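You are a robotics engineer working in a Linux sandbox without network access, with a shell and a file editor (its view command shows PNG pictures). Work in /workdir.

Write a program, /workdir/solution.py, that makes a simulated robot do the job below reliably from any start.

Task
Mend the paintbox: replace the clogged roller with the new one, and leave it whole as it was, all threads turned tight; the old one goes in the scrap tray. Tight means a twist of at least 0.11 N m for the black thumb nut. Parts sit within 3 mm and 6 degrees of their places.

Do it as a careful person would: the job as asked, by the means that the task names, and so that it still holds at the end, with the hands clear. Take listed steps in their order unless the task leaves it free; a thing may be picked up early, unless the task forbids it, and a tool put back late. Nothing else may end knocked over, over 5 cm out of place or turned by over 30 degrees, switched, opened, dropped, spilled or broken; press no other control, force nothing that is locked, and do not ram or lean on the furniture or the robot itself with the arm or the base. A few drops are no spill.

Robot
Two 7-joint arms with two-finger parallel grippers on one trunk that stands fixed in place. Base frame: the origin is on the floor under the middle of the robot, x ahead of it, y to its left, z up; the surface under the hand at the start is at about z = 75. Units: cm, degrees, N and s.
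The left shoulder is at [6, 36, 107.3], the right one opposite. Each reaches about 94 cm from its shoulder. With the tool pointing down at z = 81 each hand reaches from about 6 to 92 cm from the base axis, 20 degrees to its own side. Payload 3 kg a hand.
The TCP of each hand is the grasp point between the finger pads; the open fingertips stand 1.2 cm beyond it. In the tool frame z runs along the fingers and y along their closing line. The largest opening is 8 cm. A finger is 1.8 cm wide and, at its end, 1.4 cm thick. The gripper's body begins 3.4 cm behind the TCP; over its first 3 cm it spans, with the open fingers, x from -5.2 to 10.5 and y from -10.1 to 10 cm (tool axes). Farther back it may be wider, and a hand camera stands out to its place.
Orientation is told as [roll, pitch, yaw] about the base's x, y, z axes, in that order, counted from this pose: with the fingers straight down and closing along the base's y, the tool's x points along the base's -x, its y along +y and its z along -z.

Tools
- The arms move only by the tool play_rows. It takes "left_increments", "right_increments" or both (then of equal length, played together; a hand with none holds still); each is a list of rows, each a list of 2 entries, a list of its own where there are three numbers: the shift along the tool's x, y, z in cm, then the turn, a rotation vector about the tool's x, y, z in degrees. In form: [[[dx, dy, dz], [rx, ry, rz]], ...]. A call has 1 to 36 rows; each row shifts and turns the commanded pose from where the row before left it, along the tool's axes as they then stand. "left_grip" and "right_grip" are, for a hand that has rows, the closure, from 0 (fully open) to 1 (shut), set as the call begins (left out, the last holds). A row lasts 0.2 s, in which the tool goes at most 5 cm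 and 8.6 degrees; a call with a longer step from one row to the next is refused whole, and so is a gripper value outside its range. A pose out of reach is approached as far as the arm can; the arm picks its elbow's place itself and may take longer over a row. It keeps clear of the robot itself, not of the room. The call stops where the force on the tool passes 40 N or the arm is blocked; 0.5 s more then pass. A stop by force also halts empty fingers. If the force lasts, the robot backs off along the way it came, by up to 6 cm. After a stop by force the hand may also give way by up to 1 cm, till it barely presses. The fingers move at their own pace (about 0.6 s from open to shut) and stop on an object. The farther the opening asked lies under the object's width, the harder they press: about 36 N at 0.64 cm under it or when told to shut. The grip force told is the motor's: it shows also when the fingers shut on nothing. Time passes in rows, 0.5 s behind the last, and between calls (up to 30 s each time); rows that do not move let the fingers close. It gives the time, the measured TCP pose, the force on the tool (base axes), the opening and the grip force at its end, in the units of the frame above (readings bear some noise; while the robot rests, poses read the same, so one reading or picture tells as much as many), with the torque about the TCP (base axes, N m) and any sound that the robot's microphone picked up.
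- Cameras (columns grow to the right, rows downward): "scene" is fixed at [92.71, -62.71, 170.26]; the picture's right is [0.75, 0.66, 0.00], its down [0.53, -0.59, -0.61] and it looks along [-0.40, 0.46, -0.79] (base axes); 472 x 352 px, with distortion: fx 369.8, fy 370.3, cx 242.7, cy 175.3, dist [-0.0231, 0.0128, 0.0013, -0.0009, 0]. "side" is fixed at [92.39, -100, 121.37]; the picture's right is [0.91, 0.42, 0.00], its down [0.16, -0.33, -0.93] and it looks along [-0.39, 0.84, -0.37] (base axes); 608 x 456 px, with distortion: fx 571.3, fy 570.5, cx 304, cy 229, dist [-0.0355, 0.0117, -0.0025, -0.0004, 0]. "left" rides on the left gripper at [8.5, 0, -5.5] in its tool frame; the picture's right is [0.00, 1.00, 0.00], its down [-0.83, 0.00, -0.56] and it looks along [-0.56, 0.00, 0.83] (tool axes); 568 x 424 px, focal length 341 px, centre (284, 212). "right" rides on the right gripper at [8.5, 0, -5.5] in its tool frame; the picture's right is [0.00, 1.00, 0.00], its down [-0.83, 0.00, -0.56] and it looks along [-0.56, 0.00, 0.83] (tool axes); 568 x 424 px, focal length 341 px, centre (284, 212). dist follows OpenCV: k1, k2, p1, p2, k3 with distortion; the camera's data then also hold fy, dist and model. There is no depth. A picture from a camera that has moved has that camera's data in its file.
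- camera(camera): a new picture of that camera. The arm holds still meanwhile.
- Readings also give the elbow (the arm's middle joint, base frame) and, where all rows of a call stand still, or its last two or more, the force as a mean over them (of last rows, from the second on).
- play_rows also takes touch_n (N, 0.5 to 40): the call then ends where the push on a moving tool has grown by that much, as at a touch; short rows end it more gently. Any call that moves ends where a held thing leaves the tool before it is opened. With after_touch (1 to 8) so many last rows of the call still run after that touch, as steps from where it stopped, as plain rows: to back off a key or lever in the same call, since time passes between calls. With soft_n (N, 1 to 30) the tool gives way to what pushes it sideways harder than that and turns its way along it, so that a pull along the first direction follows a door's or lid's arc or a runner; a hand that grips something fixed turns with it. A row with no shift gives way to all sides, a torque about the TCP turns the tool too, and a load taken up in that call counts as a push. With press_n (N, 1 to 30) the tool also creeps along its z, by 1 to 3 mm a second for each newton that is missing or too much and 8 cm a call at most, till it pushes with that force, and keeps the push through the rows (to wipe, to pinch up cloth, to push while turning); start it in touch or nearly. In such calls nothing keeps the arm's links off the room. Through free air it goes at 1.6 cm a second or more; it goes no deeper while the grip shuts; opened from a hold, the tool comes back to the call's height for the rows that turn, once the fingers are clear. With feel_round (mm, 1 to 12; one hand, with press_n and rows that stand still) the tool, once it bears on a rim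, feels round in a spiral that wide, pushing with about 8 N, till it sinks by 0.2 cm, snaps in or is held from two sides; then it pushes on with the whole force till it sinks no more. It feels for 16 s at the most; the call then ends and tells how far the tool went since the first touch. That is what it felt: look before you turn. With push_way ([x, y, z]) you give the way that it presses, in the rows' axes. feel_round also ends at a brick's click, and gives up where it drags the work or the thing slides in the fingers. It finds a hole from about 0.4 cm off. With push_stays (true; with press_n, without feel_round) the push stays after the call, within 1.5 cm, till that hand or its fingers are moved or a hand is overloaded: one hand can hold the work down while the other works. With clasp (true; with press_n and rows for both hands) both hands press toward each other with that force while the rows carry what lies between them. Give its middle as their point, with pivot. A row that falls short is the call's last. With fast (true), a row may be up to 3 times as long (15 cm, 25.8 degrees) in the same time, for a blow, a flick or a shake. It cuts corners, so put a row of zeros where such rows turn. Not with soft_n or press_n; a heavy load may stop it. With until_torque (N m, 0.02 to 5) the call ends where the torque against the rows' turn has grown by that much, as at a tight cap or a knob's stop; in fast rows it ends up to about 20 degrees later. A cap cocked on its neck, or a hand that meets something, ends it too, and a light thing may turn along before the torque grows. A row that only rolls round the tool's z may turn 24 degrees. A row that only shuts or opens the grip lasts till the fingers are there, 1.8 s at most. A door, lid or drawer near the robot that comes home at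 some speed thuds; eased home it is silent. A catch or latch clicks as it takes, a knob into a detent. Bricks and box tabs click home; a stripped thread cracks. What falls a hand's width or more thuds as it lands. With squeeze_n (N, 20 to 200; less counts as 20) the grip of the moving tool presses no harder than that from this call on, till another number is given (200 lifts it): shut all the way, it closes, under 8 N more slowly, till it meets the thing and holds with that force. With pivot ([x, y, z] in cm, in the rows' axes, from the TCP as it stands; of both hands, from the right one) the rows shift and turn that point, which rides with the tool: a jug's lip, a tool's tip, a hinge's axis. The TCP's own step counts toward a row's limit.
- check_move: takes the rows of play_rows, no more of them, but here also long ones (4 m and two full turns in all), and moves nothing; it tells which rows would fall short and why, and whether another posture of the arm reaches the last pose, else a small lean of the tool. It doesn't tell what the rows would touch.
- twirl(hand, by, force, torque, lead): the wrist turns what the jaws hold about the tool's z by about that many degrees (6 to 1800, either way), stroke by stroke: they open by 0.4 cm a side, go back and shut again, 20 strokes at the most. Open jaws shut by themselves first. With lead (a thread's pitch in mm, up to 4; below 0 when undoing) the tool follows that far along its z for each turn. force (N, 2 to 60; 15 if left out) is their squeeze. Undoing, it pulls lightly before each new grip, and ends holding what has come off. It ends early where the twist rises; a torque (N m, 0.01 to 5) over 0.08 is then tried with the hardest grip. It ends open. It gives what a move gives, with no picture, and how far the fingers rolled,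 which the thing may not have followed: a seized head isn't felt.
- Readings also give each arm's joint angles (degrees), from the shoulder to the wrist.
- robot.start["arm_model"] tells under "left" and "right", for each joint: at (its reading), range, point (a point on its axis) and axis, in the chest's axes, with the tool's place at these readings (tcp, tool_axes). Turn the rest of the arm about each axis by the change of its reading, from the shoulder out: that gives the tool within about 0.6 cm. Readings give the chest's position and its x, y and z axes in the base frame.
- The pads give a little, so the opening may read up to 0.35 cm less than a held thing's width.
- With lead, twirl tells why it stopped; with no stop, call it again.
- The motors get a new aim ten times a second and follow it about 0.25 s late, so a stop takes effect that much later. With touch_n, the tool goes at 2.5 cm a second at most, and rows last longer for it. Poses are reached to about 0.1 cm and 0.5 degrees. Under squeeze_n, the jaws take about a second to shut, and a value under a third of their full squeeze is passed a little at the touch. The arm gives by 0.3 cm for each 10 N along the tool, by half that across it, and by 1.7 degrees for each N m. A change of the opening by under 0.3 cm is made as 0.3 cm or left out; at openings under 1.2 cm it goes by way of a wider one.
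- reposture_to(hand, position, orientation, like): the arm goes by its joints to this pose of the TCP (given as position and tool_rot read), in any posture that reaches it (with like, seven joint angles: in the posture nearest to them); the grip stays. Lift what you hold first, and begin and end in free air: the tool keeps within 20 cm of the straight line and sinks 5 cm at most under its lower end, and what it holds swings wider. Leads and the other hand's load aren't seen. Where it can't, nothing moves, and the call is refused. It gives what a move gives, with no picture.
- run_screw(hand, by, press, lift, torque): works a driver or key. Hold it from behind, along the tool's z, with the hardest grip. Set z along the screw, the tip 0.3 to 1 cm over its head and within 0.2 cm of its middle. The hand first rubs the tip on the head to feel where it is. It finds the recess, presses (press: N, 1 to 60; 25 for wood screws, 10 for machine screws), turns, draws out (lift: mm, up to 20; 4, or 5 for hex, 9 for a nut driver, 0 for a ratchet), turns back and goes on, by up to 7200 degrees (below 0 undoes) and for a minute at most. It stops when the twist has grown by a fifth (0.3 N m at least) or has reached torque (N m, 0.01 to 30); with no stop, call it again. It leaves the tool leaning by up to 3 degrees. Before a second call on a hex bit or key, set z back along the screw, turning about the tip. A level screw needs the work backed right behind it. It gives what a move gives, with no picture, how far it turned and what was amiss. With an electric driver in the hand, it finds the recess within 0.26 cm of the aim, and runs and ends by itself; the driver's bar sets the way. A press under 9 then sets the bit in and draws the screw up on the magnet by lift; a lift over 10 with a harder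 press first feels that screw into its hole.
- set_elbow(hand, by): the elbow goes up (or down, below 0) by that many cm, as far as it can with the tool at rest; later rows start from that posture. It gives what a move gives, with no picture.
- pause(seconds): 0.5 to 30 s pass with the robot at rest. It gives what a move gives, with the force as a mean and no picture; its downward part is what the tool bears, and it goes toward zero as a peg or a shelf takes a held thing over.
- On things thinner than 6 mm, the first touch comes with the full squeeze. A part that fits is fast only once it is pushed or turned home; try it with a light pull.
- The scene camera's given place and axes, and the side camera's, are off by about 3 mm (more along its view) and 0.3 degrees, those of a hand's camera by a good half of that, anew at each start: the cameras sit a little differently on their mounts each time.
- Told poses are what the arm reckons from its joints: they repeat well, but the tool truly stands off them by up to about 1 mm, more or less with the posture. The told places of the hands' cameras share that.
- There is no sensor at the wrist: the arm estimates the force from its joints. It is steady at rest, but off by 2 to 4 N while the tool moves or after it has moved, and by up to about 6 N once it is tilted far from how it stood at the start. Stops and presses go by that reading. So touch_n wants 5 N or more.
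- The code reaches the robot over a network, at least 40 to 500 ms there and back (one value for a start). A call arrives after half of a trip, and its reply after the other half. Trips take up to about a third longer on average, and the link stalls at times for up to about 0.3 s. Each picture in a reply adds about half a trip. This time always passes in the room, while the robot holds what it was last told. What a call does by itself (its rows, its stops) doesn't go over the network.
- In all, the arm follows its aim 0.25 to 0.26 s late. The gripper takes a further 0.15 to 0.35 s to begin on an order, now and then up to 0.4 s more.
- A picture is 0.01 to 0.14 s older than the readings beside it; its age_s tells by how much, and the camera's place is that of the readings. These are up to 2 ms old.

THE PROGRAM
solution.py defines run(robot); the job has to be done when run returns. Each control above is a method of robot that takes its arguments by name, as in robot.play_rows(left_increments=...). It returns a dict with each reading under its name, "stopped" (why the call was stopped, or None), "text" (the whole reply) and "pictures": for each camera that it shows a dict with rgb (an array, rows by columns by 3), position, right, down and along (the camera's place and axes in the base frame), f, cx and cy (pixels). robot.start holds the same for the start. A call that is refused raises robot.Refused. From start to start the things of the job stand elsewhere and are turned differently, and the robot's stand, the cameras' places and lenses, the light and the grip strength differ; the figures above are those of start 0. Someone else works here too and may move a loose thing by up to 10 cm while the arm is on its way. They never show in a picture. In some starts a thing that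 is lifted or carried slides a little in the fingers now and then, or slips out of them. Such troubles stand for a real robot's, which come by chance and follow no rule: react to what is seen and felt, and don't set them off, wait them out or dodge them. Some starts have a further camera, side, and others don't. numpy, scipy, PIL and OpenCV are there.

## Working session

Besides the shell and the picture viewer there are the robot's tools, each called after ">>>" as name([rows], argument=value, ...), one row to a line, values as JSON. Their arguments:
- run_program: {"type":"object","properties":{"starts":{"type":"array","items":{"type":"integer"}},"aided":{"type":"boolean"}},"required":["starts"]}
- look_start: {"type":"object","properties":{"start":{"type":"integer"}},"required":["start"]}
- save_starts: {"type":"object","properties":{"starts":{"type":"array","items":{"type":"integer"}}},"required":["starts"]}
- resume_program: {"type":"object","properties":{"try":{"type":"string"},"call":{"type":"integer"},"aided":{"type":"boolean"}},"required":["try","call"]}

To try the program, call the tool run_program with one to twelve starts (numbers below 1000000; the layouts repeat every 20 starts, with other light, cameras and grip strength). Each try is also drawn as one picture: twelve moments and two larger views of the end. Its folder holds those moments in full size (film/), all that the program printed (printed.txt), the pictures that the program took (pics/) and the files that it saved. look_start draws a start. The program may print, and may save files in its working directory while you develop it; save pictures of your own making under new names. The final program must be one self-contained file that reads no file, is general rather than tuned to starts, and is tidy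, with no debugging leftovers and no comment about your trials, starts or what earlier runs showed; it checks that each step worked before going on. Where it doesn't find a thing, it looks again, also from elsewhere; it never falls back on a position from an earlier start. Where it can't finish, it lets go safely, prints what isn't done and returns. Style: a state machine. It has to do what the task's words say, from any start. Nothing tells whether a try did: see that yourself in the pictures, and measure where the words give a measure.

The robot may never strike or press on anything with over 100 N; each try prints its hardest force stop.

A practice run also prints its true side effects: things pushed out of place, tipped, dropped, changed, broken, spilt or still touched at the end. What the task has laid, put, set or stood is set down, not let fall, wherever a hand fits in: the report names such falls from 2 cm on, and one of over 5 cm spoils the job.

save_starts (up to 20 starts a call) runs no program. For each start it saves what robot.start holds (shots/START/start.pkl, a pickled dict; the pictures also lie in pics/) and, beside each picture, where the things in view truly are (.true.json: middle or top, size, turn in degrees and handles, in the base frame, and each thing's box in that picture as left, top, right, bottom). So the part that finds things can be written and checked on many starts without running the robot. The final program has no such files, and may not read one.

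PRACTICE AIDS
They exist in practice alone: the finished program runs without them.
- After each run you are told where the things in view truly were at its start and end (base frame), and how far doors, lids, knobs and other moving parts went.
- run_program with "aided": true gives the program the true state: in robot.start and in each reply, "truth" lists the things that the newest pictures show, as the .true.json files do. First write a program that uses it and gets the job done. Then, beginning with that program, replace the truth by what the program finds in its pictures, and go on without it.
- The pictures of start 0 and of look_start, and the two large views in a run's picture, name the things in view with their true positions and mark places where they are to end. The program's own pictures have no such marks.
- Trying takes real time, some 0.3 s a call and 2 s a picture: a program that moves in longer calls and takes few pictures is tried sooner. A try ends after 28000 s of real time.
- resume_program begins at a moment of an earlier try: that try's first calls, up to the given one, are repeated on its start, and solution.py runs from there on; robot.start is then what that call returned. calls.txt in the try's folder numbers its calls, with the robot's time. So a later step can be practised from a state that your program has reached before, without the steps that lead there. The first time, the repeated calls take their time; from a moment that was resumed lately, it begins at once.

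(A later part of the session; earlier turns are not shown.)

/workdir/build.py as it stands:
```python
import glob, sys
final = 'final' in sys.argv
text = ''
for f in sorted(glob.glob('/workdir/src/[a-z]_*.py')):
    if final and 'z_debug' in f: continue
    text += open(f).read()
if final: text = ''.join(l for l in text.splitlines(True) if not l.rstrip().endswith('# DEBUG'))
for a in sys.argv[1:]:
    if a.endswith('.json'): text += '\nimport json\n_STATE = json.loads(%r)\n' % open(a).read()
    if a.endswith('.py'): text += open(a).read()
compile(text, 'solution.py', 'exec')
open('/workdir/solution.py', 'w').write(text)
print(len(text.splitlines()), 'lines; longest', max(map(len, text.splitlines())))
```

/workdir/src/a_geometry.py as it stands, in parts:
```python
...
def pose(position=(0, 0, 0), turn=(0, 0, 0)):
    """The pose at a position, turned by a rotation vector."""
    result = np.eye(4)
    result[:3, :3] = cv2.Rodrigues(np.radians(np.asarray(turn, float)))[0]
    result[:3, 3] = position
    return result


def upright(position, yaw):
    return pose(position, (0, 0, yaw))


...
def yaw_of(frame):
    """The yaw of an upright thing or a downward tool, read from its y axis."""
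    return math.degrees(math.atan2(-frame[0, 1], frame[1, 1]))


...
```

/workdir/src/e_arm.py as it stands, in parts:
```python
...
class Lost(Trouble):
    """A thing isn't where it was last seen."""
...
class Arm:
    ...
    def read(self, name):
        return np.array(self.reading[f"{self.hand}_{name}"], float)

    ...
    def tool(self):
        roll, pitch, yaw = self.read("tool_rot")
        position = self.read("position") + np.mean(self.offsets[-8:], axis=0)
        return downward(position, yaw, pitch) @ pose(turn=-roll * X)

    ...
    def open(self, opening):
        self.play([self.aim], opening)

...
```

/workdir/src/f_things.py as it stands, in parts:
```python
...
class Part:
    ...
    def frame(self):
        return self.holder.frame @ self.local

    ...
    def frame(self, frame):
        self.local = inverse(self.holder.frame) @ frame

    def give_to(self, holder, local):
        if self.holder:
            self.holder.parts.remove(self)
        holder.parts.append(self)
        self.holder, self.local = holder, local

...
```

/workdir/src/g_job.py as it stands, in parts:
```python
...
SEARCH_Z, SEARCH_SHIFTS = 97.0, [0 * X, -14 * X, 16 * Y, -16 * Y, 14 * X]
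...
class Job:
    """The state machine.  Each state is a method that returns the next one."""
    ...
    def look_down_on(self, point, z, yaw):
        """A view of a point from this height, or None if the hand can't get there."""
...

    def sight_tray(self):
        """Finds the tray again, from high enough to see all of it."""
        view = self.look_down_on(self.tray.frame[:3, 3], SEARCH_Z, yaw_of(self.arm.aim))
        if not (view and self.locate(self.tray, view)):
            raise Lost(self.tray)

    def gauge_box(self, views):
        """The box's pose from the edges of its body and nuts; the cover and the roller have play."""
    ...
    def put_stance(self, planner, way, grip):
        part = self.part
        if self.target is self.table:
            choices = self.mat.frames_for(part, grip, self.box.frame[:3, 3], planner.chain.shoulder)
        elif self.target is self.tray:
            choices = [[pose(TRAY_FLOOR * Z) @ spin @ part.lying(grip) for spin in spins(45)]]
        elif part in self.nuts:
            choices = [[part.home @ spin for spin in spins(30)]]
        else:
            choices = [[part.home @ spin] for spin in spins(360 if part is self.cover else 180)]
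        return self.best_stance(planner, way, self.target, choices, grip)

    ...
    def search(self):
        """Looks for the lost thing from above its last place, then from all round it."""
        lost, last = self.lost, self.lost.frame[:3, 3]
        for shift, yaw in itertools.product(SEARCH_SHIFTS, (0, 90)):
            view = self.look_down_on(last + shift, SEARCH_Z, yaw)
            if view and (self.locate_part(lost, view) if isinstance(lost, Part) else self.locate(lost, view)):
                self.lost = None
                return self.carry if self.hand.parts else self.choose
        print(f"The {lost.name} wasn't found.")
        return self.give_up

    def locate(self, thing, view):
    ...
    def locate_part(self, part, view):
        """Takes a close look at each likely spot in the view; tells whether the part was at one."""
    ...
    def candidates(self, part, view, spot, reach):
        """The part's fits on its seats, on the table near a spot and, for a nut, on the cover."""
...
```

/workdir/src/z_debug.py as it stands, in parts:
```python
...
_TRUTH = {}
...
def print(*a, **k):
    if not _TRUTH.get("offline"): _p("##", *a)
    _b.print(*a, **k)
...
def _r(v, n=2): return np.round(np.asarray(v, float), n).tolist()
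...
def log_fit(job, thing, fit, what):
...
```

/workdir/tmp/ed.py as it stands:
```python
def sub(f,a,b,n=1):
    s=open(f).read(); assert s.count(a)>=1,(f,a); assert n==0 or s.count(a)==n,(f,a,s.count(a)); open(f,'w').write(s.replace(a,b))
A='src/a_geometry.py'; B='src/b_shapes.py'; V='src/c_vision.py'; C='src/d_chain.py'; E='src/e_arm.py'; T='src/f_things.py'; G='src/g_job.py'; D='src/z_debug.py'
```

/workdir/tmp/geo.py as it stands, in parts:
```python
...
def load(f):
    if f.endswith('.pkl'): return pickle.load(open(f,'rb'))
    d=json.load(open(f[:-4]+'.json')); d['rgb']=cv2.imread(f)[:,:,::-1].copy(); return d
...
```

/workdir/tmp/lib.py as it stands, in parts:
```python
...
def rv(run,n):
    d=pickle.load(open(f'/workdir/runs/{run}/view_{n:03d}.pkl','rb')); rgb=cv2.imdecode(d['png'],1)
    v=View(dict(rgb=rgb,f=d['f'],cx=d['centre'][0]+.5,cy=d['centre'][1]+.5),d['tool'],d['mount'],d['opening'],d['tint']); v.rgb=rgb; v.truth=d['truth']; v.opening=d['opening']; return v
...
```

```bash
cd /workdir; python3 - <<'EOF'
exec(open('tmp/ed.py').read())
sub(G,'''    def sight_tray(self):
        """Finds the tray again, from high enough to see all of it."""
        view = self.look_down_on(self.tray.frame[:3, 3], SEARCH_Z, yaw_of(self.arm.aim))
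        if not (view and self.locate(self.tray, view)):
            raise Lost(self.tray)

''','')
sub(G,'''        if self.target is self.tray:
            self.sight_tray()
''','''        if self.target is self.tray and not self.look_for(self.tray):
            raise Lost(self.tray)
''',2)
sub(G,'''        """Looks for the lost thing from above its last place, then from all round it."""
        lost, last = self.lost, self.lost.frame[:3, 3]
        for shift, yaw in itertools.product(SEARCH_SHIFTS, (0, 90)):
            view = self.look_down_on(last + shift, SEARCH_Z, yaw)
            if view and (self.locate_part(lost, view) if isinstance(lost, Part) else self.locate(lost, view)):
                self.lost = None
                return self.carry if self.hand.parts else self.choose
        print(f"The {lost.name} wasn't found.")
        return self.give_up
''','''        if not self.look_for(self.lost):
            print(f"The {self.lost.name} wasn't found.")
            return self.give_up
        self.lost = None
        return self.carry if self.hand.parts else self.choose

    def look_for(self, thing):
        """Looks for a thing from above its last place, then from all round it; tells whether it was found."""
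        locate, last = self.locate_part if isinstance(thing, Part) else self.locate, thing.frame[:3, 3]
        views = (self.look_down_on(last + shift, SEARCH_Z, yaw) for shift in SEARCH_SHIFTS for yaw in (0, 90))
        return any(view and locate(thing, view) for view in views)
''')
EOF
python3 build.py; grep -n -B3 -A12 "Trouble" runs/016_start46/log.txt | grep -v "^[0-9]*.    !!" | cut -c1-170 | sed -n 1,22p; grep -e "survey" -e "sight paintbox" runs/016_start42/log.txt | head -12 | cut -c1-150;  grep -e "survey" -e "sight" runs/016_start46/log.txt | head -22 | cut -c1-150
```

```text
1797 lines; longest 241
69-    down err [0.05, 0.03, 0.04] [-0.1, 0.1, -0.0] F [-1.8, -2.5, 3.4] open 2.15
70-204 RELEASE second nut left
71-    v24 sight second nut [52.55, 22.43, 75.7] yaw -45.0 s0.88 c0.12 v1.00 m0.31  T[52.6, 22.3, 75.7] 54.0/0
72:## Trouble in state release: the second nut isn't where it was
73-208 RECOVER second nut left
74-210 SEARCH second nut left
75-    v25 locate paintbox [50.31, 5.19, 75.0] yaw 60.6 s0.94 c0.78 v0.70 m0.83  T[50.4, 5.1, 77.8] 61.0/0
76-    v25 locate roller rest [63.96, 1.26, 75.0] yaw 64.8 s0.84 c0.75 v1.00 m0.73  T[64.1, 1.2, 76.4] 65.0/0
77-    v25 locate scrap tray [48.95, 33.53, 75.0] yaw 26.8 s0.85 c1.00 v0.97 m0.85  T[49.0, 33.2, 76.4] -64.0/0
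78-    v25 seated second nut [53.04, 9.93, 80.26] yaw 60.5 s0.17 c0.00 v1.00 m0.01 off [-17.31, -49.2, -70.44] [0.6, -1.4, 45.0] T[47.9, 0.5, 80.2] 61.0/0
79-    v25 seated second nut [53.12, 10.04, 80.67] yaw 60.6 s0.29 c0.01 v1.00 m0.03 off [-17.21, -49.12, -70.03] [-2.4, 0.8, 45.0] T[47.9, 0.5, 80.2] 61.0/0
80-    v25 seated second nut [53.04, 9.52, 80.71] yaw 60.6 s0.16 c0.01 v1.00 m0.02 off [-17.42, -49.6, -69.99] [1.5, 0.2, 45.0] T[47.9, 0.5, 80.2] 61.0/0
81-    v25 lying second nut [52.55, 22.39, 75.7] yaw 0.0 s0.96 c0.65 v1.00 m0.78  T[52.6, 22.3, 75.7] 54.0/0
82-213 CHOOSE second nut left
83-218 PLAN second nut left
84-    plan left room 4.0 joints [46.0, 7.0, -16.0, 93.0, 12.0, 97.0, 29.0] stroke 90 cpu 27
--
211-494 GRASP cover left
212-495 LIFT cover left
214:## Trouble in state lift: stopped in row 6 (left hand): the held thing left the tool; the commanded pose is now the measured one
215-497 RECOVER cover left
216-501 SEARCH cover left
    v1 survey paintbox [47.39, 3.85, 75.0] yaw 100.8 s0.90 c0.71 v1.00 m0.76  T[47.2, 4.0, 77.8] 101.0/0
    v1 survey roller rest [53.09, -12.02, 75.0] yaw 90.2 s0.77 c0.45 v1.00 m0.51  
    v1 survey scrap tray [35.3, 23.34, 75.0] yaw -12.5 s0.84 c1.00 v0.95 m0.84  
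    v1 survey leaflet [25.13, 12.65, 75.0] yaw -20.6 s0.40 c0.44 v0.53 m0.24  T[41.1, -40.9, 88.3] -86.0/0
    v1 survey press [69.24, 34.85, 75.0] yaw -0.0 s0.91 c0.70 v1.00 m0.76  T[69.0, 35.0, 89.5] None/None
    v2 survey paintbox [47.31, 4.25, 75.0] yaw 100.7 s0.91 c0.91 v1.00 m0.87  T[47.2, 4.0, 77.8] 101.0/0
    v2 survey roller rest [52.92, -11.55, 75.0] yaw 89.6 s0.73 c0.63 v1.00 m0.58  
    v2 survey scrap tray [60.58, -36.16, 75.0] yaw 0.0 s0.68 c0.74 v1.00 m0.59  
    v2 survey leaflet [31.5, -41.42, 75.0] yaw 4.4 s0.92 c0.84 v0.71 m0.84  T[41.1, -40.9, 88.3] -86.0/0
    v4 sight paintbox [47.27, 4.07, 75.24] yaw 100.8 s0.94 c0.84 v0.95 m0.86  T[47.2, 4.0, 77.8] 101.0/0
    v5 sight paintbox [47.3, 4.1, 75.23] yaw 100.8 s0.83 c0.90 v0.88 m0.79  T[47.2, 4.0, 77.8] 101.0/0
    v6 sight paintbox [47.32, 4.04, 75.25] yaw 100.8 s0.93 c0.78 v0.94 m0.82  T[47.2, 4.0, 77.8] 101.0/0
    v1 survey paintbox [50.26, 4.94, 75.0] yaw 60.5 s0.91 c0.65 v1.00 m0.74  T[50.4, 5.0, 77.8] 61.0/0
    v1 survey roller rest [63.97, 1.05, 75.0] yaw 63.9 s0.80 c0.83 v1.00 m0.73  
    v1 survey scrap tray [48.89, 33.31, 75.0] yaw 26.3 s0.82 c1.00 v1.00 m0.82  
    v1 survey leaflet [41.02, 15.87, 75.0] yaw 0.4 s0.31 c0.39 v0.98 m0.20  T[49.0, -32.3, 88.3] -92.0/0
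    v1 survey press [79.4, 39.66, 75.0] yaw 0.0 s0.96 c0.69 v0.79 m0.80  
    v2 survey paintbox [50.18, 5.24, 75.0] yaw 60.9 s0.90 c0.68 v1.00 m0.74  T[50.4, 5.0, 77.8] 61.0/0
    v2 survey roller rest [63.84, 1.26, 75.0] yaw 61.6 s0.62 c0.60 v1.00 m0.48  
    v2 survey scrap tray [75.6, 1.6, 75.0] yaw 0.7 s0.88 c0.49 v0.60 m0.61  
    v2 survey leaflet [39.23, -31.76, 75.0] yaw -1.5 s0.79 c0.82 v0.90 m0.72  T[49.0, -32.3, 88.3] -92.0/0
    v4 sight paintbox [50.23, 5.08, 75.1] yaw 60.5 s0.88 c0.85 v0.94 m0.81  T[50.4, 5.0, 77.8] 61.0/0
    v5 sight paintbox [50.23, 5.31, 75.13] yaw 60.6 s0.93 c0.80 v0.99 m0.83  T[50.4, 5.0, 77.8] 61.0/0
    v6 sight paintbox [50.5, 5.35, 75.12] yaw 60.5 s0.90 c0.82 v0.93 m0.81  T[50.4, 5.0, 77.8] 61.0/0
    v7 sight paintbox [50.47, 5.13, 75.05] yaw 60.6 s0.91 c0.79 v1.00 m0.81  T[50.4, 5.0, 77.8] 61.0/0
    v8 sight paintbox [50.32, 5.22, 74.95] yaw 60.4 s0.94 c0.61 v0.72 m0.74  T[50.4, 5.0, 77.8] 61.0/0
    v24 sight second nut [52.55, 22.43, 75.7] yaw -45.0 s0.88 c0.12 v1.00 m0.31  T[52.6, 22.3, 75.7] 54.0/0
    v27 sight second nut [52.58, 22.39, 75.7] yaw -60.0 s0.95 c0.65 v1.00 m0.77  T[52.6, 22.3, 75.7] 54.0/0
    v28 sight second nut [52.58, 22.44, 75.7] yaw -60.0 s0.85 c0.17 v1.00 m0.35  T[52.6, 22.3, 75.7] 54.0/0
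    v33 sight second nut [42.49, 20.03, 75.7] yaw -90.0 s0.93 c0.35 v1.00 m0.55  T[42.5, 19.9, 75.7] 69.0/0
    v35 sight paintbox [50.44, 5.29, 75.04] yaw 60.6 s0.85 c0.70 v0.78 m0.72  T[50.4, 5.1, 77.8] 61.0/0
    v68 sight first nut [52.5, 22.51, 75.7] yaw -45.0 s0.86 c0.17 v1.00 m0.36  T[52.5, 22.3, 75.7] 90.0/0
    v70 sight paintbox [50.41, 5.28, 75.03] yaw 60.8 s0.91 c0.82 v1.00 m0.83  T[50.4, 5.1, 77.8] 61.0/0
    v74 sight cover [52.15, 5.66, 75.0] yaw 60.9 s0.90 c0.44 v1.00 m0.60  T[50.5, 5.1, 80.0] 61.0/0
```

```bash
cd /workdir; cat > tmp/s3.py <<'EOF'
exec(open('tmp/lib.py').read())
class R: pass
def job():
    r=R(); r.start=pickle.load(open('shots/0/start.pkl','rb')); return Job(r)
J=job(); J.box.frame=upright((47.28,4.05,75),100.4); J.rest.frame=upright((52.92,-11.55,75),89.6); J.tray.frame=upright((35.2,23.3,75),-12.2)
J.old.give_to(J.table,pose((35.2,23.3,77))); J.new.give_to(J.box,J.new.home); n=J.nuts[1]; n.give_to(J.table,pose((47.5,20,78)))
for k in (98,101):
    v=rv('016_start42',k); _TRUTH['now']=v.truth; t=time.time()
    for f in J.candidates(n,v,n.frame,20)[:5]: log_fit(J,n,f,'far')
    print(time.time()-t)
v=rv('016_start42',100); _TRUTH['now']=v.truth; t=time.time()
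for f in J.candidates(n,v,pose((50.2,18.8,75.7)),0)[:4]: log_fit(J,n,f,'close')
print(time.time()-t)
J=job(); J.box.frame=upright((50.4,5.2,75),60.6); J.rest.frame=upright((63.96,1.26,75),64.8); J.tray.frame=upright((48.95,33.4,75),26.8)
J.nuts[0].give_to(J.table,pose((52.5,22.4,75.7)));J.nuts[1].give_to(J.table,pose((42.5,20,75.7))); c=J.cover; c.give_to(J.table,J.box.frame@pose(6*Z))
for k in (72,73):
    v=rv('016_start46',k); _TRUTH['now']=v.truth; t=time.time(); print(_r(v.tool[:3,3]))
    for f in J.candidates(c,v,c.frame,20)[:5]: log_fit(J,c,f,'far')
    print(time.time()-t)
EOF
python3 tmp/s3.py | cut -c1-170
```

```text
    v0 far second nut [50.13, 18.87, 76.09] yaw -21.1 s0.94 c0.62 v1.00 m0.74 axis [-0.93, 0.36, -0.0] T[50.1, 18.8, 76.1] 69.0/90
    v0 far second nut [37.92, 17.64, 76.09] yaw 79.7 s0.73 c0.75 v1.00 m0.64 axis [-0.18, -0.98, 0.0] T[50.1, 18.8, 76.1] 69.0/90
    v0 far second nut [50.25, 18.89, 75.7] yaw -0.0 s0.73 c0.47 v1.00 m0.50 axis [-0.0, -0.0, 1.0] T[50.1, 18.8, 76.1] 69.0/90
    v0 far second nut [44.67, 10.07, 75.7] yaw -0.0 s0.58 c0.63 v1.00 m0.46 axis [0.0, 0.0, 1.0] T[50.1, 18.8, 76.1] 69.0/90
    v0 far second nut [38.49, 17.08, 75.7] yaw -0.0 s0.46 c0.92 v1.00 m0.44 axis [0.0, 0.0, 1.0] T[50.1, 18.8, 76.1] 69.0/90
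9.254284858703613
    v0 far second nut [50.16, 18.89, 76.09] yaw -19.3 s0.86 c0.66 v1.00 m0.70 axis [-0.94, 0.33, 0.0] T[50.1, 18.8, 76.1] 69.0/90
    v0 far second nut [44.4, 9.76, 75.7] yaw 0.0 s0.72 c0.60 v1.00 m0.56 axis [-0.0, -0.0, 1.0] T[50.1, 18.8, 76.1] 69.0/90
    v0 far second nut [41.63, 22.38, 76.09] yaw -11.8 s0.65 c0.60 v1.00 m0.50 axis [-0.98, 0.2, -0.0] T[50.1, 18.8, 76.1] 69.0/90
    v0 far second nut [39.63, 17.15, 75.7] yaw 0.0 s0.48 c0.83 v0.76 m0.44 axis [-0.0, -0.0, 1.0] T[50.1, 18.8, 76.1] 69.0/90
    v0 far second nut [50.18, 18.95, 75.7] yaw -0.0 s0.70 c0.40 v1.00 m0.44 axis [-0.0, -0.0, 1.0] T[50.1, 18.8, 76.1] 69.0/90
8.663918495178223
    v0 close second nut [50.19, 18.92, 76.09] yaw -20.1 s0.80 c0.67 v1.00 m0.66 axis [-0.94, 0.34, 0.0] T[50.1, 18.8, 76.1] 69.0/90
    v0 close second nut [50.55, 11.32, 80.59] yaw -170.0 s0.63 c0.32 v1.00 m0.36 axis [0.98, 0.17, -0.0] T[50.1, 18.8, 76.1] 69.0/90
    v0 close second nut [50.6, 11.13, 80.59] yaw -168.9 s0.63 c0.32 v1.00 m0.36 axis [0.98, 0.19, -0.0] T[50.1, 18.8, 76.1] 69.0/90
    v0 close second nut [50.35, 18.78, 75.7] yaw -0.0 s0.37 c0.67 v1.00 m0.30 axis [0.0, 0.0, 1.0] T[50.1, 18.8, 76.1] 69.0/90
2.4123945236206055
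[46.34, 5.19, 96.99]
    v0 far cover [50.44, 5.21, 79.01] yaw 60.5 s0.94 c0.87 v1.00 m0.88 axis [0.49, 0.87, -0.0] T[50.5, 5.1, 80.0] 61.0/0
    v0 far cover [50.64, 3.62, 75.0] yaw 59.5 s0.63 c0.58 v1.00 m0.48 axis [0.51, 0.86, -0.0] T[50.5, 5.1, 80.0] 61.0/0
    v0 far cover [60.89, -6.78, 75.0] yaw -0.1 s0.36 c1.00 v1.00 m0.36 axis [1.0, -0.0, 0.0] T[50.5, 5.1, 80.0] 61.0/0
    v0 far cover [47.87, -6.76, 75.0] yaw -0.1 s0.32 c0.98 v1.00 m0.32 axis [1.0, -0.0, -0.0] T[50.5, 5.1, 80.0] 61.0/0
    v0 far cover [57.43, -10.48, 75.0] yaw 92.9 s0.32 c0.99 v1.00 m0.32 axis [-0.05, 1.0, -0.0] T[50.5, 5.1, 80.0] 61.0/0
4.8809685707092285
[50.01, 5.05, 116.99]
    v0 far cover [50.38, 5.19, 79.27] yaw 60.5 s0.97 c0.99 v1.00 m0.96 axis [0.49, 0.87, -0.02] T[50.5, 5.1, 80.0] 61.0/0
    v0 far cover [41.67, -6.85, 75.0] yaw -0.3 s0.42 c0.99 v1.00 m0.42 axis [1.0, -0.01, 0.0] T[50.5, 5.1, 80.0] 61.0/0
    v0 far cover [61.15, -6.88, 75.0] yaw -0.2 s0.41 c1.00 v1.00 m0.41 axis [1.0, -0.0, 0.0] T[50.5, 5.1, 80.0] 61.0/0
    v0 far cover [48.15, -6.87, 75.0] yaw -0.2 s0.40 c0.99 v1.00 m0.40 axis [1.0, -0.0, -0.0] T[50.5, 5.1, 80.0] 61.0/0
    v0 far cover [32.52, 3.09, 75.0] yaw 87.3 s0.45 c0.67 v1.00 m0.37 axis [0.05, 1.0, 0.0] T[50.5, 5.1, 80.0] 61.0/0
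4.263091564178467
```

>>> run_program(starts=[42,46,40], aided=true)

```text
start 42: the program ran to its end; ended at 1270 s after 765 calls; force stops 0; side effects: none; picture: runs/018_start42/film.png
truly, at the start (base frame, cm): paintbox middle [47.2, 4.0, 77.8], turned 101.0 degrees; new roller middle [52.8, -11.7, 77.7], turned 90.0 degrees; roller cover middle [47.2, 4.0, 80.0], turned 101.0 degrees; black thumb nut middle [48.2, -1.1, 80.2], turned 101.0 degrees; black thumb nut middle [46.2, 9.1, 80.2], turned 101.0 degrees; clogged roller middle [47.2, 4.0, 78.4], turned 101.0 degrees; scrap tin top [35.2, 23.3, 75.4], turned -102.0 degrees; rivet press ram middle [69.0, 35.0, 89.5], slid to -0.0 (shut 0.0, open 2.6); rivet press lever middle [72.8, 38.4, 103.9], turned to -0.0 degrees (shut 0.0, open 55.0); brown whisker middle [58.8, 25.4, 75.6], turned -62.0 degrees; crooked brown whisker middle [60.9, 25.9, 75.6], turned 144.0 degrees; brown nose middle [60.1, 23.1, 75.5], turned 96.0 degrees; brown cat holder middle [59.4, 23.0, 75.3], turned 96.0 degrees; brown whisker middle [59.4, 20.5, 75.6], turned 74.0 degrees; brown whisker middle [61.3, 20.7, 75.6], turned -62.0 degrees; nylon mallet middle [64.3, 46.3, 77.0], turned -1.0 degrees
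truly, at the end (base frame, cm): paintbox middle [47.2, 4.0, 77.8], turned 100.0 degrees; new roller middle [47.1, 4.0, 78.4], turned 100.0 degrees; roller cover middle [47.2, 4.1, 80.0], turned 100.0 degrees; black thumb nut middle [48.1, -1.1, 80.2], turned 77.0 degrees; black thumb nut middle [46.3, 9.1, 80.2], turned 79.0 degrees; clogged roller middle [35.1, 23.2, 77.0], turned -147.0 degrees; scrap tin top [35.2, 23.3, 75.4], turned -102.0 degrees; leaflet middle [41.1, -40.9, 88.3], turned -86.0 degrees; rivet press lever middle [72.8, 38.4, 103.9], turned to -0.0 degrees (shut 0.0, open 55.0)
truly, parts that move: rivet press ram slides from 0 (shut) to 26 (open) mm: -0 at the start, -0 to -0 on the way, -0 at the end; rivet press lever turns from 0 (shut) to 55 (open) degrees: -0 at the start, -0 to -0 on the way, -0 at the end
The paintbox is mended.

start 46: the program ran to its end; ended at 1130 s after 880 calls; force stops 0; side effects: none; picture: runs/018_start46/film.png
truly, at the start (base frame, cm): paintbox middle [50.4, 5.0, 77.8], turned 61.0 degrees; new roller middle [64.1, 1.2, 77.7], turned 65.0 degrees; roller cover middle [50.4, 5.0, 80.0], turned 61.0 degrees; black thumb nut middle [47.8, 0.5, 80.2], turned 61.0 degrees; black thumb nut middle [52.9, 9.6, 80.2], turned 61.0 degrees; clogged roller middle [50.4, 5.0, 78.4], turned 61.0 degrees; scrap tin top [49.0, 33.2, 75.4], turned -64.0 degrees; rivet press lever middle [82.8, 43.4, 103.9], turned to -0.0 degrees (shut 0.0, open 55.0); rivet press ram middle [79.0, 40.0, 89.5], slid to -0.0 (shut 0.0, open 2.6); roller rest middle [64.1, 1.2, 76.4], turned 65.0 degrees; brown whisker middle [68.8, 30.5, 75.6], turned -62.0 degrees; crooked brown whisker middle [70.9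, 30.9, 75.6], turned 144.0 degrees; brown nose middle [70.1, 28.1, 75.5], turned 96.0 degrees; brown whisker middle [69.4, 25.5, 75.6], turned 74.0 degrees; brown cat holder middle [69.3, 28.0, 75.3], turned 96.0 degrees; scrap tray middle [49.0, 33.2, 76.4], turned -64.0 degrees
truly, at the end (base frame, cm): paintbox middle [50.5, 5.1, 77.8], turned 60.0 degrees; new roller middle [50.4, 5.1, 78.4], turned 61.0 degrees; roller cover middle [50.5, 5.1, 80.0], turned 61.0 degrees; black thumb nut middle [47.9, 0.6, 80.2], turned 15.0 degrees; black thumb nut middle [53.0, 9.6, 80.2], turned 42.0 degrees; clogged roller middle [49.2, 33.4, 77.0], turned 26.0 degrees; scrap tin top [49.0, 33.2, 75.4], turned -64.0 degrees; leaflet middle [49.0, -32.3, 88.3], turned -92.0 degrees
truly, parts that move: rivet press lever turns from 0 (shut) to 55 (open) degrees: -0 at the start, -0 to -0 on the way, -0 at the end; rivet press ram slides from 0 (shut) to 26 (open) mm: -0 at the start, -0 to -0 on the way, -0 at the end
The paintbox is mended.

start 40: the program ran to its end; ended at 1018 s after 733 calls; force stops 0; side effects: none; picture: runs/018_start40/film.png
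truly, at the start (base frame, cm): paintbox middle [48.9, 2.5, 77.8], turned 44.0 degrees; new roller middle [56.2, -17.4, 77.7], turned 81.0 degrees; roller cover middle [48.9, 2.5, 80.0], turned 44.0 degrees; black thumb nut middle [45.2, -1.1, 80.2], turned 44.0 degrees; black thumb nut middle [52.6, 6.2, 80.2], turned 44.0 degrees; clogged roller middle [48.9, 2.5, 78.4], turned 44.0 degrees; scrap tin top [39.8, 23.2, 75.4], turned -59.0 degrees; rivet press ram middle [69.0, 30.0, 89.5], slid to -0.0 (shut 0.0, open 2.6); rivet press lever middle [72.8, 33.4, 103.9], turned to -0.0 degrees (shut 0.0, open 55.0); brown whisker middle [58.8, 20.4, 75.6], turned -62.0 degrees; crooked brown whisker middle [60.9, 20.9, 75.6], turned 144.0 degrees; brown nose middle [60.1, 18.1, 75.5], turned 96.0 degrees; brown cat holder middle [59.4, 18.0, 75.3], turned 96.0 degrees; brown whisker middle [59.4, 15.5, 75.6], turned 74.0 degrees; brown whisker middle [61.3, 15.7, 75.6], turned -62.0 degrees; roller rest middle [56.2, -17.4, 76.4], turned 81.0 degrees
truly, at the end (base frame, cm): paintbox middle [48.7, 2.5, 77.8], turned 43.0 degrees; new roller middle [48.6, 2.6, 78.4], turned 43.0 degrees; roller cover middle [48.7, 2.5, 80.0], turned 43.0 degrees; black thumb nut middle [44.9, -1.1, 80.2], turned -171.0 degrees; black thumb nut middle [52.4, 6.1, 80.2], turned -33.0 degrees; clogged roller middle [40.3, 23.6, 77.0], turned 76.0 degrees; scrap tin top [39.8, 23.2, 75.4], turned -59.0 degrees; leaflet middle [42.7, -44.7, 88.3], turned -88.0 degrees; hot stamp lever middle [71.9, 57.6, 105.0], turned to -0.0 degrees (shut 0.0, open 55.0); rivet press lever middle [72.8, 33.4, 103.9], turned to -0.0 degrees (shut 0.0, open 55.0)
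truly, parts that move: rivet press ram slides from 0 (shut) to 26 (open) mm: -0 at the start, -0 to -0 on the way, -0 at the end; rivet press lever turns from 0 (shut) to 55 (open) degrees: -0 at the start, -0 to -0 on the way, -0 at the end; hot stamp lever turns from 0 (shut) to 55 (open) degrees: -0 at the start, -0 to -0 on the way, -0 at the end
The paintbox is mended.
```

```bash
cd /workdir; cat > tmp/sum.sh <<'EOF'
#!/bin/bash
# sum.sh RUN : troubles, weak sights, twists
for d in runs/$1_start*; do echo "== $d"; f=$d/log.txt
grep -e "^## " -e "!!" -e "settled" -e " wide " -e "felt" $f | cut -c1-170
echo "twists: $(grep -e ' twist ' -e RELEASE $f | awk '/twist/{printf "%s(%s) ", $4, $2; t=1} /RELEASE/{if(t)printf "| "; t=0}')"
echo "min sight box $(grep 'sight paintbox' $f | grep -o ' s0\.[0-9]*' | sort | head -3 | tr -d '\n') parts $(grep ' sight ' $f | grep -v paintbox | grep -o ' s0\.[0-9]*' | sort | head -3| tr -d '\n') hand $(grep 'in hand' $f | grep -o ' s0\.[0-9]*' | sort | head -3| tr -d '\n') height $(grep 'v[0-9]* height' $f | grep -o ' s0\.[0-9]*' | sort | head -3| tr -d '\n') boxh $(grep 'box moved' $f | grep -o ' s0\.[0-9]*' | sort | head -2| tr -d '\n') seated $(grep ' seated ' $f | grep -o ' s0\.[0-9]*' | sort | head -2| tr -d '\n') gauge $(grep -o 'sup \[.*\] ' $f | grep -o '0\.[0-9]*' | sort | head -2 | tr '\n' ' ') tray $(grep 'locate scrap' $f | grep -o ' m0\.[0-9]*' | tr -d '\n')"
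done
EOF
chmod +x tmp/sum.sh; tmp/sum.sh 018
```

```text
== runs/018_start40
    !! 253.8 left hand out of reach, approached as far as the arm can: row 7 (row 7: joint 1, 7 at its end (1 is at the shoulder); short by 0.1 cm and 15.0 degrees)
## The paintbox is mended.
twists: 0.13(-0.017) 0.12(-0.023) | 0.07(-0.055) 0.12(-0.055) 0.10(-0.030) 0.17(-0.047) | 
min sight box  s0.76 s0.77 s0.80 parts  s0.81 s0.81 s0.83 hand  s0.64 s0.67 s0.73 height  s0.72 s0.80 s0.81 boxh  s0.62 s0.63 seated  s0.85 s0.89 gauge 0.74 0.76  tray  m0.79 m0.77
== runs/018_start42
## The paintbox is mended.
twists: 0.02(0.030) 0.15(0.030) 0.08(0.024) | -0.00(-0.008) 0.10(-0.006) 0.05(-0.015) -0.01(0.000) 0.11(0.005) 0.18(-0.012) | 
min sight box  s0.77 s0.82 s0.83 parts  s0.80 s0.83 s0.84 hand  s0.64 s0.74 s0.75 height  s0.81 s0.82 s0.82 boxh  s0.78 s0.78 seated  s0.86 s0.88 gauge 0.78 0.78  tray  m0.71 m0.74
== runs/018_start46
    !! 958.9 the left tool went since the first touch: [0.02, -0.04, -0.01] | stopped in row 3 (left hand): it sank and bears again, or is held from two sides; the comman
    felt err [-0.01, -0.03, 0.07] [0.2, -0.1, -0.1] F [0.4, -5.8, 0.5] open 2.11
## The paintbox is mended.
twists: 0.01(-0.068) 0.11(-0.071) 0.14(-0.074) | 0.10(-0.004) 0.09(0.010) 0.15(0.045) | 
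min sight box  s0.76 s0.80 s0.81 parts  s0.81 s0.83 s0.85 hand  s0.55 s0.62 s0.64 height  s0.75 s0.75 s0.77 boxh  s0.64 s0.68 seated  s0.90 s0.92 gauge 0.4 0.4  tray  m0.82 m0.81
```

View /workdir/runs/018_start42/film.png

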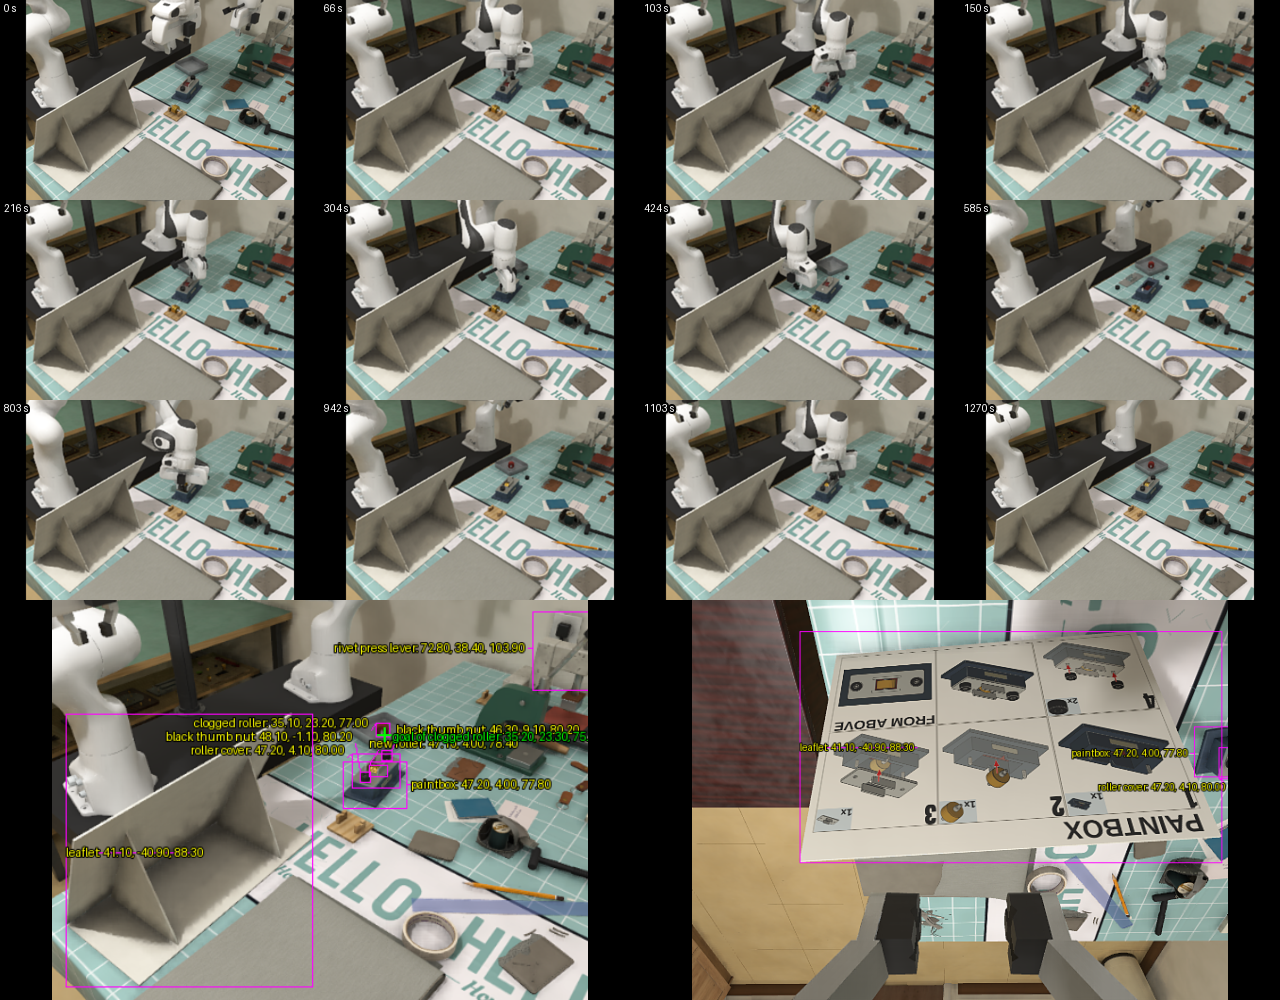

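```bash
cd /workdir; for r in 018_start42 018_start46; do grep -n -B7 -A22 TIGHTEN runs/$r/log.txt | grep -e "height" -e TIGHT -e RELEASE | cut -c1-150; done; grep -n -A9 "UNSCREW" runs/018_start42/log.txt | grep height | cut -c1-150; grep -rn "until_torque" dev/*.py tmp/*.py | head; grep -n -B5 -A3 "gauge.*0\.4" runs/018_start46/log.txt | cut -c1-170 | head -30;  grep -n -B8 -A6 '!!' runs/018_start40/log.txt | cut -c1-170
```

```text
269-    turned 1890 height 0.102
271-    v91 height first nut [48.17, -1.02, 80.23] yaw 70.4 s0.88 c0.98 v0.95 m0.87  T[48.1, -1.1, 80.2] 90.0/0
272-    turned 2160 height 0.029
274-    v92 height first nut [48.15, -1.0, 80.22] yaw 70.4 s0.83 c0.98 v0.97 m0.83  T[48.1, -1.1, 80.2] 79.0/0
275-    turned 2430 height 0.021
276:855 TIGHTEN first nut right
278-    v93 height first nut [48.15, -0.99, 80.23] yaw 70.3 s0.84 c0.95 v1.00 m0.82  T[48.1, -1.1, 80.2] 78.0/0
279-    height 0.030 twist 0.02 loaded 0.15
281-    v94 height first nut [48.1, -1.0, 80.23] yaw 70.2 s0.85 c0.96 v0.99 m0.83  T[48.1, -1.1, 80.2] 78.0/0
282-    height 0.030 twist 0.15 loaded 0.28
284-    v95 height first nut [48.14, -0.98, 80.22] yaw 70.2 s0.84 c0.95 v1.00 m0.82  T[48.1, -1.1, 80.2] 78.0/0
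285-    height 0.024 twist 0.08 loaded 0.16
286-929 RELEASE first nut right
334-    turned 1890 height 0.069
336-    v113 height second nut [46.46, 9.28, 80.16] yaw -79.8 s0.82 c0.99 v1.00 m0.82  T[46.3, 9.1, 80.2] 99.0/0
337-    turned 2160 height -0.011
339-    v114 height second nut [46.5, 9.31, 80.16] yaw -79.8 s0.87 c0.98 v0.99 m0.86  T[46.3, 9.1, 80.2] 83.0/0
340-    turned 2430 height -0.007
341:1109 TIGHTEN second nut left
343-    v115 height second nut [46.5, 9.31, 80.16] yaw -79.8 s0.85 c1.00 v0.97 m0.85  T[46.3, 9.1, 80.2] 82.0/0
344-    height -0.008 twist -0.00 loaded 0.14
346-    v116 height second nut [46.52, 9.3, 80.16] yaw -79.9 s0.86 c0.99 v0.97 m0.85  T[46.3, 9.1, 80.2] 82.0/0
347-    height -0.006 twist 0.10 loaded 0.13
349-    v117 height second nut [46.5, 9.29, 80.15] yaw -79.9 s0.87 c0.98 v1.00 m0.86  T[46.3, 9.1, 80.2] 81.0/0
350-    height -0.015 twist 0.05 loaded 0.18
352-    v118 height second nut [46.53, 9.28, 80.17] yaw -79.9 s0.84 c0.98 v1.00 m0.83  T[46.3, 9.1, 80.2] 79.0/0
353-    height 0.000 twist -0.01 loaded 0.17
355-    v119 height second nut [46.51, 9.29, 80.17] yaw -79.9 s0.84 c0.99 v0.99 m0.84  T[46.3, 9.1, 80.2] 79.0/0
356-    height 0.005 twist 0.11 loaded 0.25
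358-    v120 height second nut [46.48, 9.27, 80.16] yaw -80.0 s0.85 c0.98 v1.00 m0.84  T[46.3, 9.1, 80.2] 79.0/0
359-    height -0.012 twist 0.18 loaded 0.30
360-1255 RELEASE second nut left
355-    turned 2070 height -0.052
357-    v119 height first nut [47.83, 0.81, 80.25] yaw -89.6 s0.82 c0.45 v0.98 m0.55  T[47.9, 0.6, 80.2] 21.0/0
358-    turned 2160 height -0.073
360-    v120 height first nut [47.84, 0.8, 80.25] yaw -89.6 s0.82 c0.45 v0.96 m0.55  T[47.9, 0.6, 80.2] 17.0/0
361-    turned 2250 height -0.077
362:851 TIGHTEN first nut left
364-    v121 height first nut [47.83, 0.8, 80.26] yaw -89.7 s0.80 c0.42 v0.96 m0.52  T[47.9, 0.6, 80.2] 16.0/0
365-    height -0.068 twist 0.01 loaded 0.15
367-    v122 height first nut [47.83, 0.79, 80.25] yaw -89.7 s0.79 c0.47 v0.96 m0.54  T[47.9, 0.6, 80.2] 15.0/0
368-    height -0.071 twist 0.11 loaded 0.24
370-    v123 height first nut [47.83, 0.8, 80.25] yaw -89.7 s0.80 c0.48 v0.98 m0.55  T[47.9, 0.6, 80.2] 15.0/0
371-    height -0.074 twist 0.14 loaded 0.20
372-906 RELEASE first nut left
422-    turned 1890 height 0.090
424-    v141 height second nut [53.09, 9.76, 80.26] yaw -60.1 s0.83 c0.98 v0.99 m0.82  T[53.1, 9.6, 80.2] 55.0/0
425-    turned 2160 height 0.005
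427-    v142 height second nut [53.12, 9.71, 80.28] yaw -60.2 s0.87 c1.00 v0.97 m0.87  T[53.1, 9.6, 80.2] 45.0/0
428-    turned 2430 height 0.025
429:1061 TIGHTEN second nut left
431-    v143 height second nut [53.1, 9.76, 80.25] yaw -60.0 s0.84 c0.98 v1.00 m0.83  T[53.1, 9.6, 80.2] 43.0/0
432-    height -0.004 twist 0.10 loaded 0.17
434-    v144 height second nut [53.12, 9.71, 80.26] yaw -60.1 s0.85 c0.98 v1.00 m0.85  T[53.1, 9.6, 80.2] 42.0/0
435-    height 0.010 twist 0.09 loaded 0.19
437-    v145 height second nut [53.08, 9.73, 80.29] yaw -59.8 s0.87 c0.99 v1.00 m0.87  T[53.0, 9.6, 80.2] 42.0/0
438-    height 0.045 twist 0.15 loaded 0.25
439-1117 RELEASE second nut left
30-    v10 height second nut [46.32, 9.18, 80.19] yaw -79.4 s0.84 c0.97 v0.97 m0.83  T[46.2, 9.1, 80.2] 101.0/0
31-    turned 0 height 0.015
33-    v11 height second nut [46.34, 9.17, 80.2] yaw -79.5 s0.86 c0.99 v0.99 m0.86  T[46.2, 9.1, 80.2] 126.0/0
34-    turned 25 height 0.024
36-    v12 height second nut [46.31, 9.19, 80.29] yaw -79.5 s0.83 c0.99 v1.00 m0.83  T[46.2, 9.1, 80.3] 32.0/0
37-    turned 295 height 0.113
86-    v28 height first nut [48.27, -1.01, 80.18] yaw -79.4 s0.81 c1.00 v1.00 m0.81  T[48.2, -1.1, 80.2] 101.0/0
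87-    turned 0 height 0.025
89-    v29 height first nut [48.25, -1.01, 80.2] yaw -79.4 s0.85 c1.00 v0.97 m0.84  T[48.2, -1.1, 80.2] 126.0/0
90-    turned 25 height 0.046
92-    v30 height first nut [48.29, -0.99, 80.26] yaw -79.3 s0.84 c1.00 v1.00 m0.84  T[48.2, -1.1, 80.3] 34.0/0
93-    turned 295 height 0.103
dev/e4.py:23:        roll(D, h, 30, per=3, until_torque=0.08); st('until .08')
dev/e9.py:37:        A.grip(0, squeeze_n=200); A.roll(60, per=2, free=False, until_torque=0.15); print('until', T(), extra(A.r)[:60], tr())
20-64 PLAN second nut left
21-    plan left room 2.5 joints [46.0, 7.0, -16.0, 93.0, 12.0, 97.0, 29.0] stroke 270 cpu 26
22-68 APPROACH second nut left
23-    v8 sight paintbox [50.31, 5.22, 74.97] yaw 60.4 s0.95 c0.60 v0.72 m0.73  T[50.4, 5.0, 77.8] 61.0/0
24-    v9 sight paintbox [50.36, 5.27, 75.02] yaw 60.6 s0.91 c0.72 v0.81 m0.78  T[50.4, 5.0, 77.8] 61.0/0
25:    v9 gauge [50.356, 5.264, 75.032] yaw 60.52 tilt [0.01, -0.06] moved [-0.006, -0.007, 0.009] sup [0.88, 0.87] T[50.4, 5.0, 77.8] 61.0/0
26-    at part err [0.04, -0.06, 0.01] [0.1, -0.1, -0.1] F [-1.6, -1.1, 2.6] open 2.73
27-83 BEGIN_TURNING second nut left
28-85 UNSCREW second nut left
--
76-    plan left room 4.0 joints [46.0, 7.0, -16.0, 93.0, 12.0, 97.0, 29.0] stroke 90 cpu 33
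77-    posture left [46.0, 7.0, -16.0, 93.0, 12.0, 97.0, 29.0] -> [45.0, 8.0, -15.0, 92.0, 12.0, 98.0, 30.0] None
78-222 APPROACH first nut left
79-    v26 sight paintbox [50.41, 5.25, 75.03] yaw 60.5 s0.86 c0.67 v0.78 m0.71  T[50.4, 5.0, 77.8] 61.0/0
80-    v27 sight paintbox [50.42, 5.22, 75.04] yaw 60.5 s0.87 c0.67 v0.77 m0.72  T[50.4, 5.0, 77.8] 61.0/0
81:    v27 gauge [50.457, 5.278, 75.085] yaw 60.39 tilt [-0.18, -0.38] moved [0.032, 0.059, 0.041] sup [0.83, 0.86] T[50.4, 5.0, 77.8] 61.0/0
82-    at part err [-0.01, -0.06, 0.06] [-0.2, 0.2, 0.0] F [-2.4, -0.5, 5.4] open 2.73
83-233 BEGIN_TURNING first nut left
84-234 UNSCREW first nut left
--
179-455 PLAN cover left
180-    plan left room 3.9 joints [46.0, 7.0, -16.0, 93.0, 12.0, 97.0, 29.0] stroke 0 cpu 46
181-456 APPROACH cover left
182-    v60 sight paintbox [50.38, 5.23, 75.05] yaw 60.6 s0.92 c0.84 v1.00 m0.84  T[50.4, 5.1, 77.8] 61.0/0
183-    v61 sight paintbox [50.44, 5.24, 75.04] yaw 60.5 s0.90 c0.95 v0.97 m0.88  T[50.4, 5.1, 77.8] 61.0/0
184:    v61 gauge [50.409, 5.224, 75.011] yaw 60.33 tilt [0.17, 0.19] moved [-0.027, -0.017, -0.025] sup [0.82, 0.84] T[50.4, 5.1, 77.8] 61.0/0
185-    at part err [-0.02, 0.04, -0.0] [0.3, -0.1, 0.4] F [-1.8, -1.2, 5.0] open 4.64
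186-468 GRASP cover left
187-470 LIFT cover left
--
83-242 BEGIN_TURNING first nut left
84-243 UNSCREW first nut left
85-    box moved [-0.03, -0.02, 0.0] -0.1 s0.84 tool-stud [-0.04, 0.01, 0.7]
86-    v28 height first nut [45.09, -1.14, 80.18] yaw -15.4 s0.80 c0.90 v0.96 m0.76  T[45.2, -1.1, 80.2] 45.0/0
87-    turned 0 height -0.007
88-    box moved [-0.02, 0.01, 0.0] -0.2 s0.85 tool-stud [0.03, -0.02, 0.74]
89-    v29 height first nut [45.06, -1.12, 80.19] yaw -15.5 s0.81 c0.93 v0.98 m0.78  T[45.2, -1.1, 80.2] 69.0/0
90-    turned 25 height 0.004
91:    !! 253.8 left hand out of reach, approached as far as the arm can: row 7 (row 7: joint 1, 7 at its end (1 is at the shoulder); short by 0.1 cm and 15.0 degrees)
92-    box moved [-0.16, -0.11, 0.0] -0.2 s0.77 tool-stud [0.26, 0.19, 0.82]
93-    v30 height first nut [44.89, -1.22, 80.08] yaw -15.7 s0.72 c0.99 v1.00 m0.72  T[45.2, -1.0, 80.2] -152.0/0
94-    turned 205 height -0.100
95-    box moved [-0.04, 0.04, 0.0] -0.1 s0.86 tool-stud [0.05, -0.02, 0.77]
96-    v31 height first nut [44.83, -1.17, 80.27] yaw -15.8 s0.85 c0.90 v0.99 m0.81  T[45.0, -1.1, 80.3] 29.0/0
97-    turned 385 height 0.092
```

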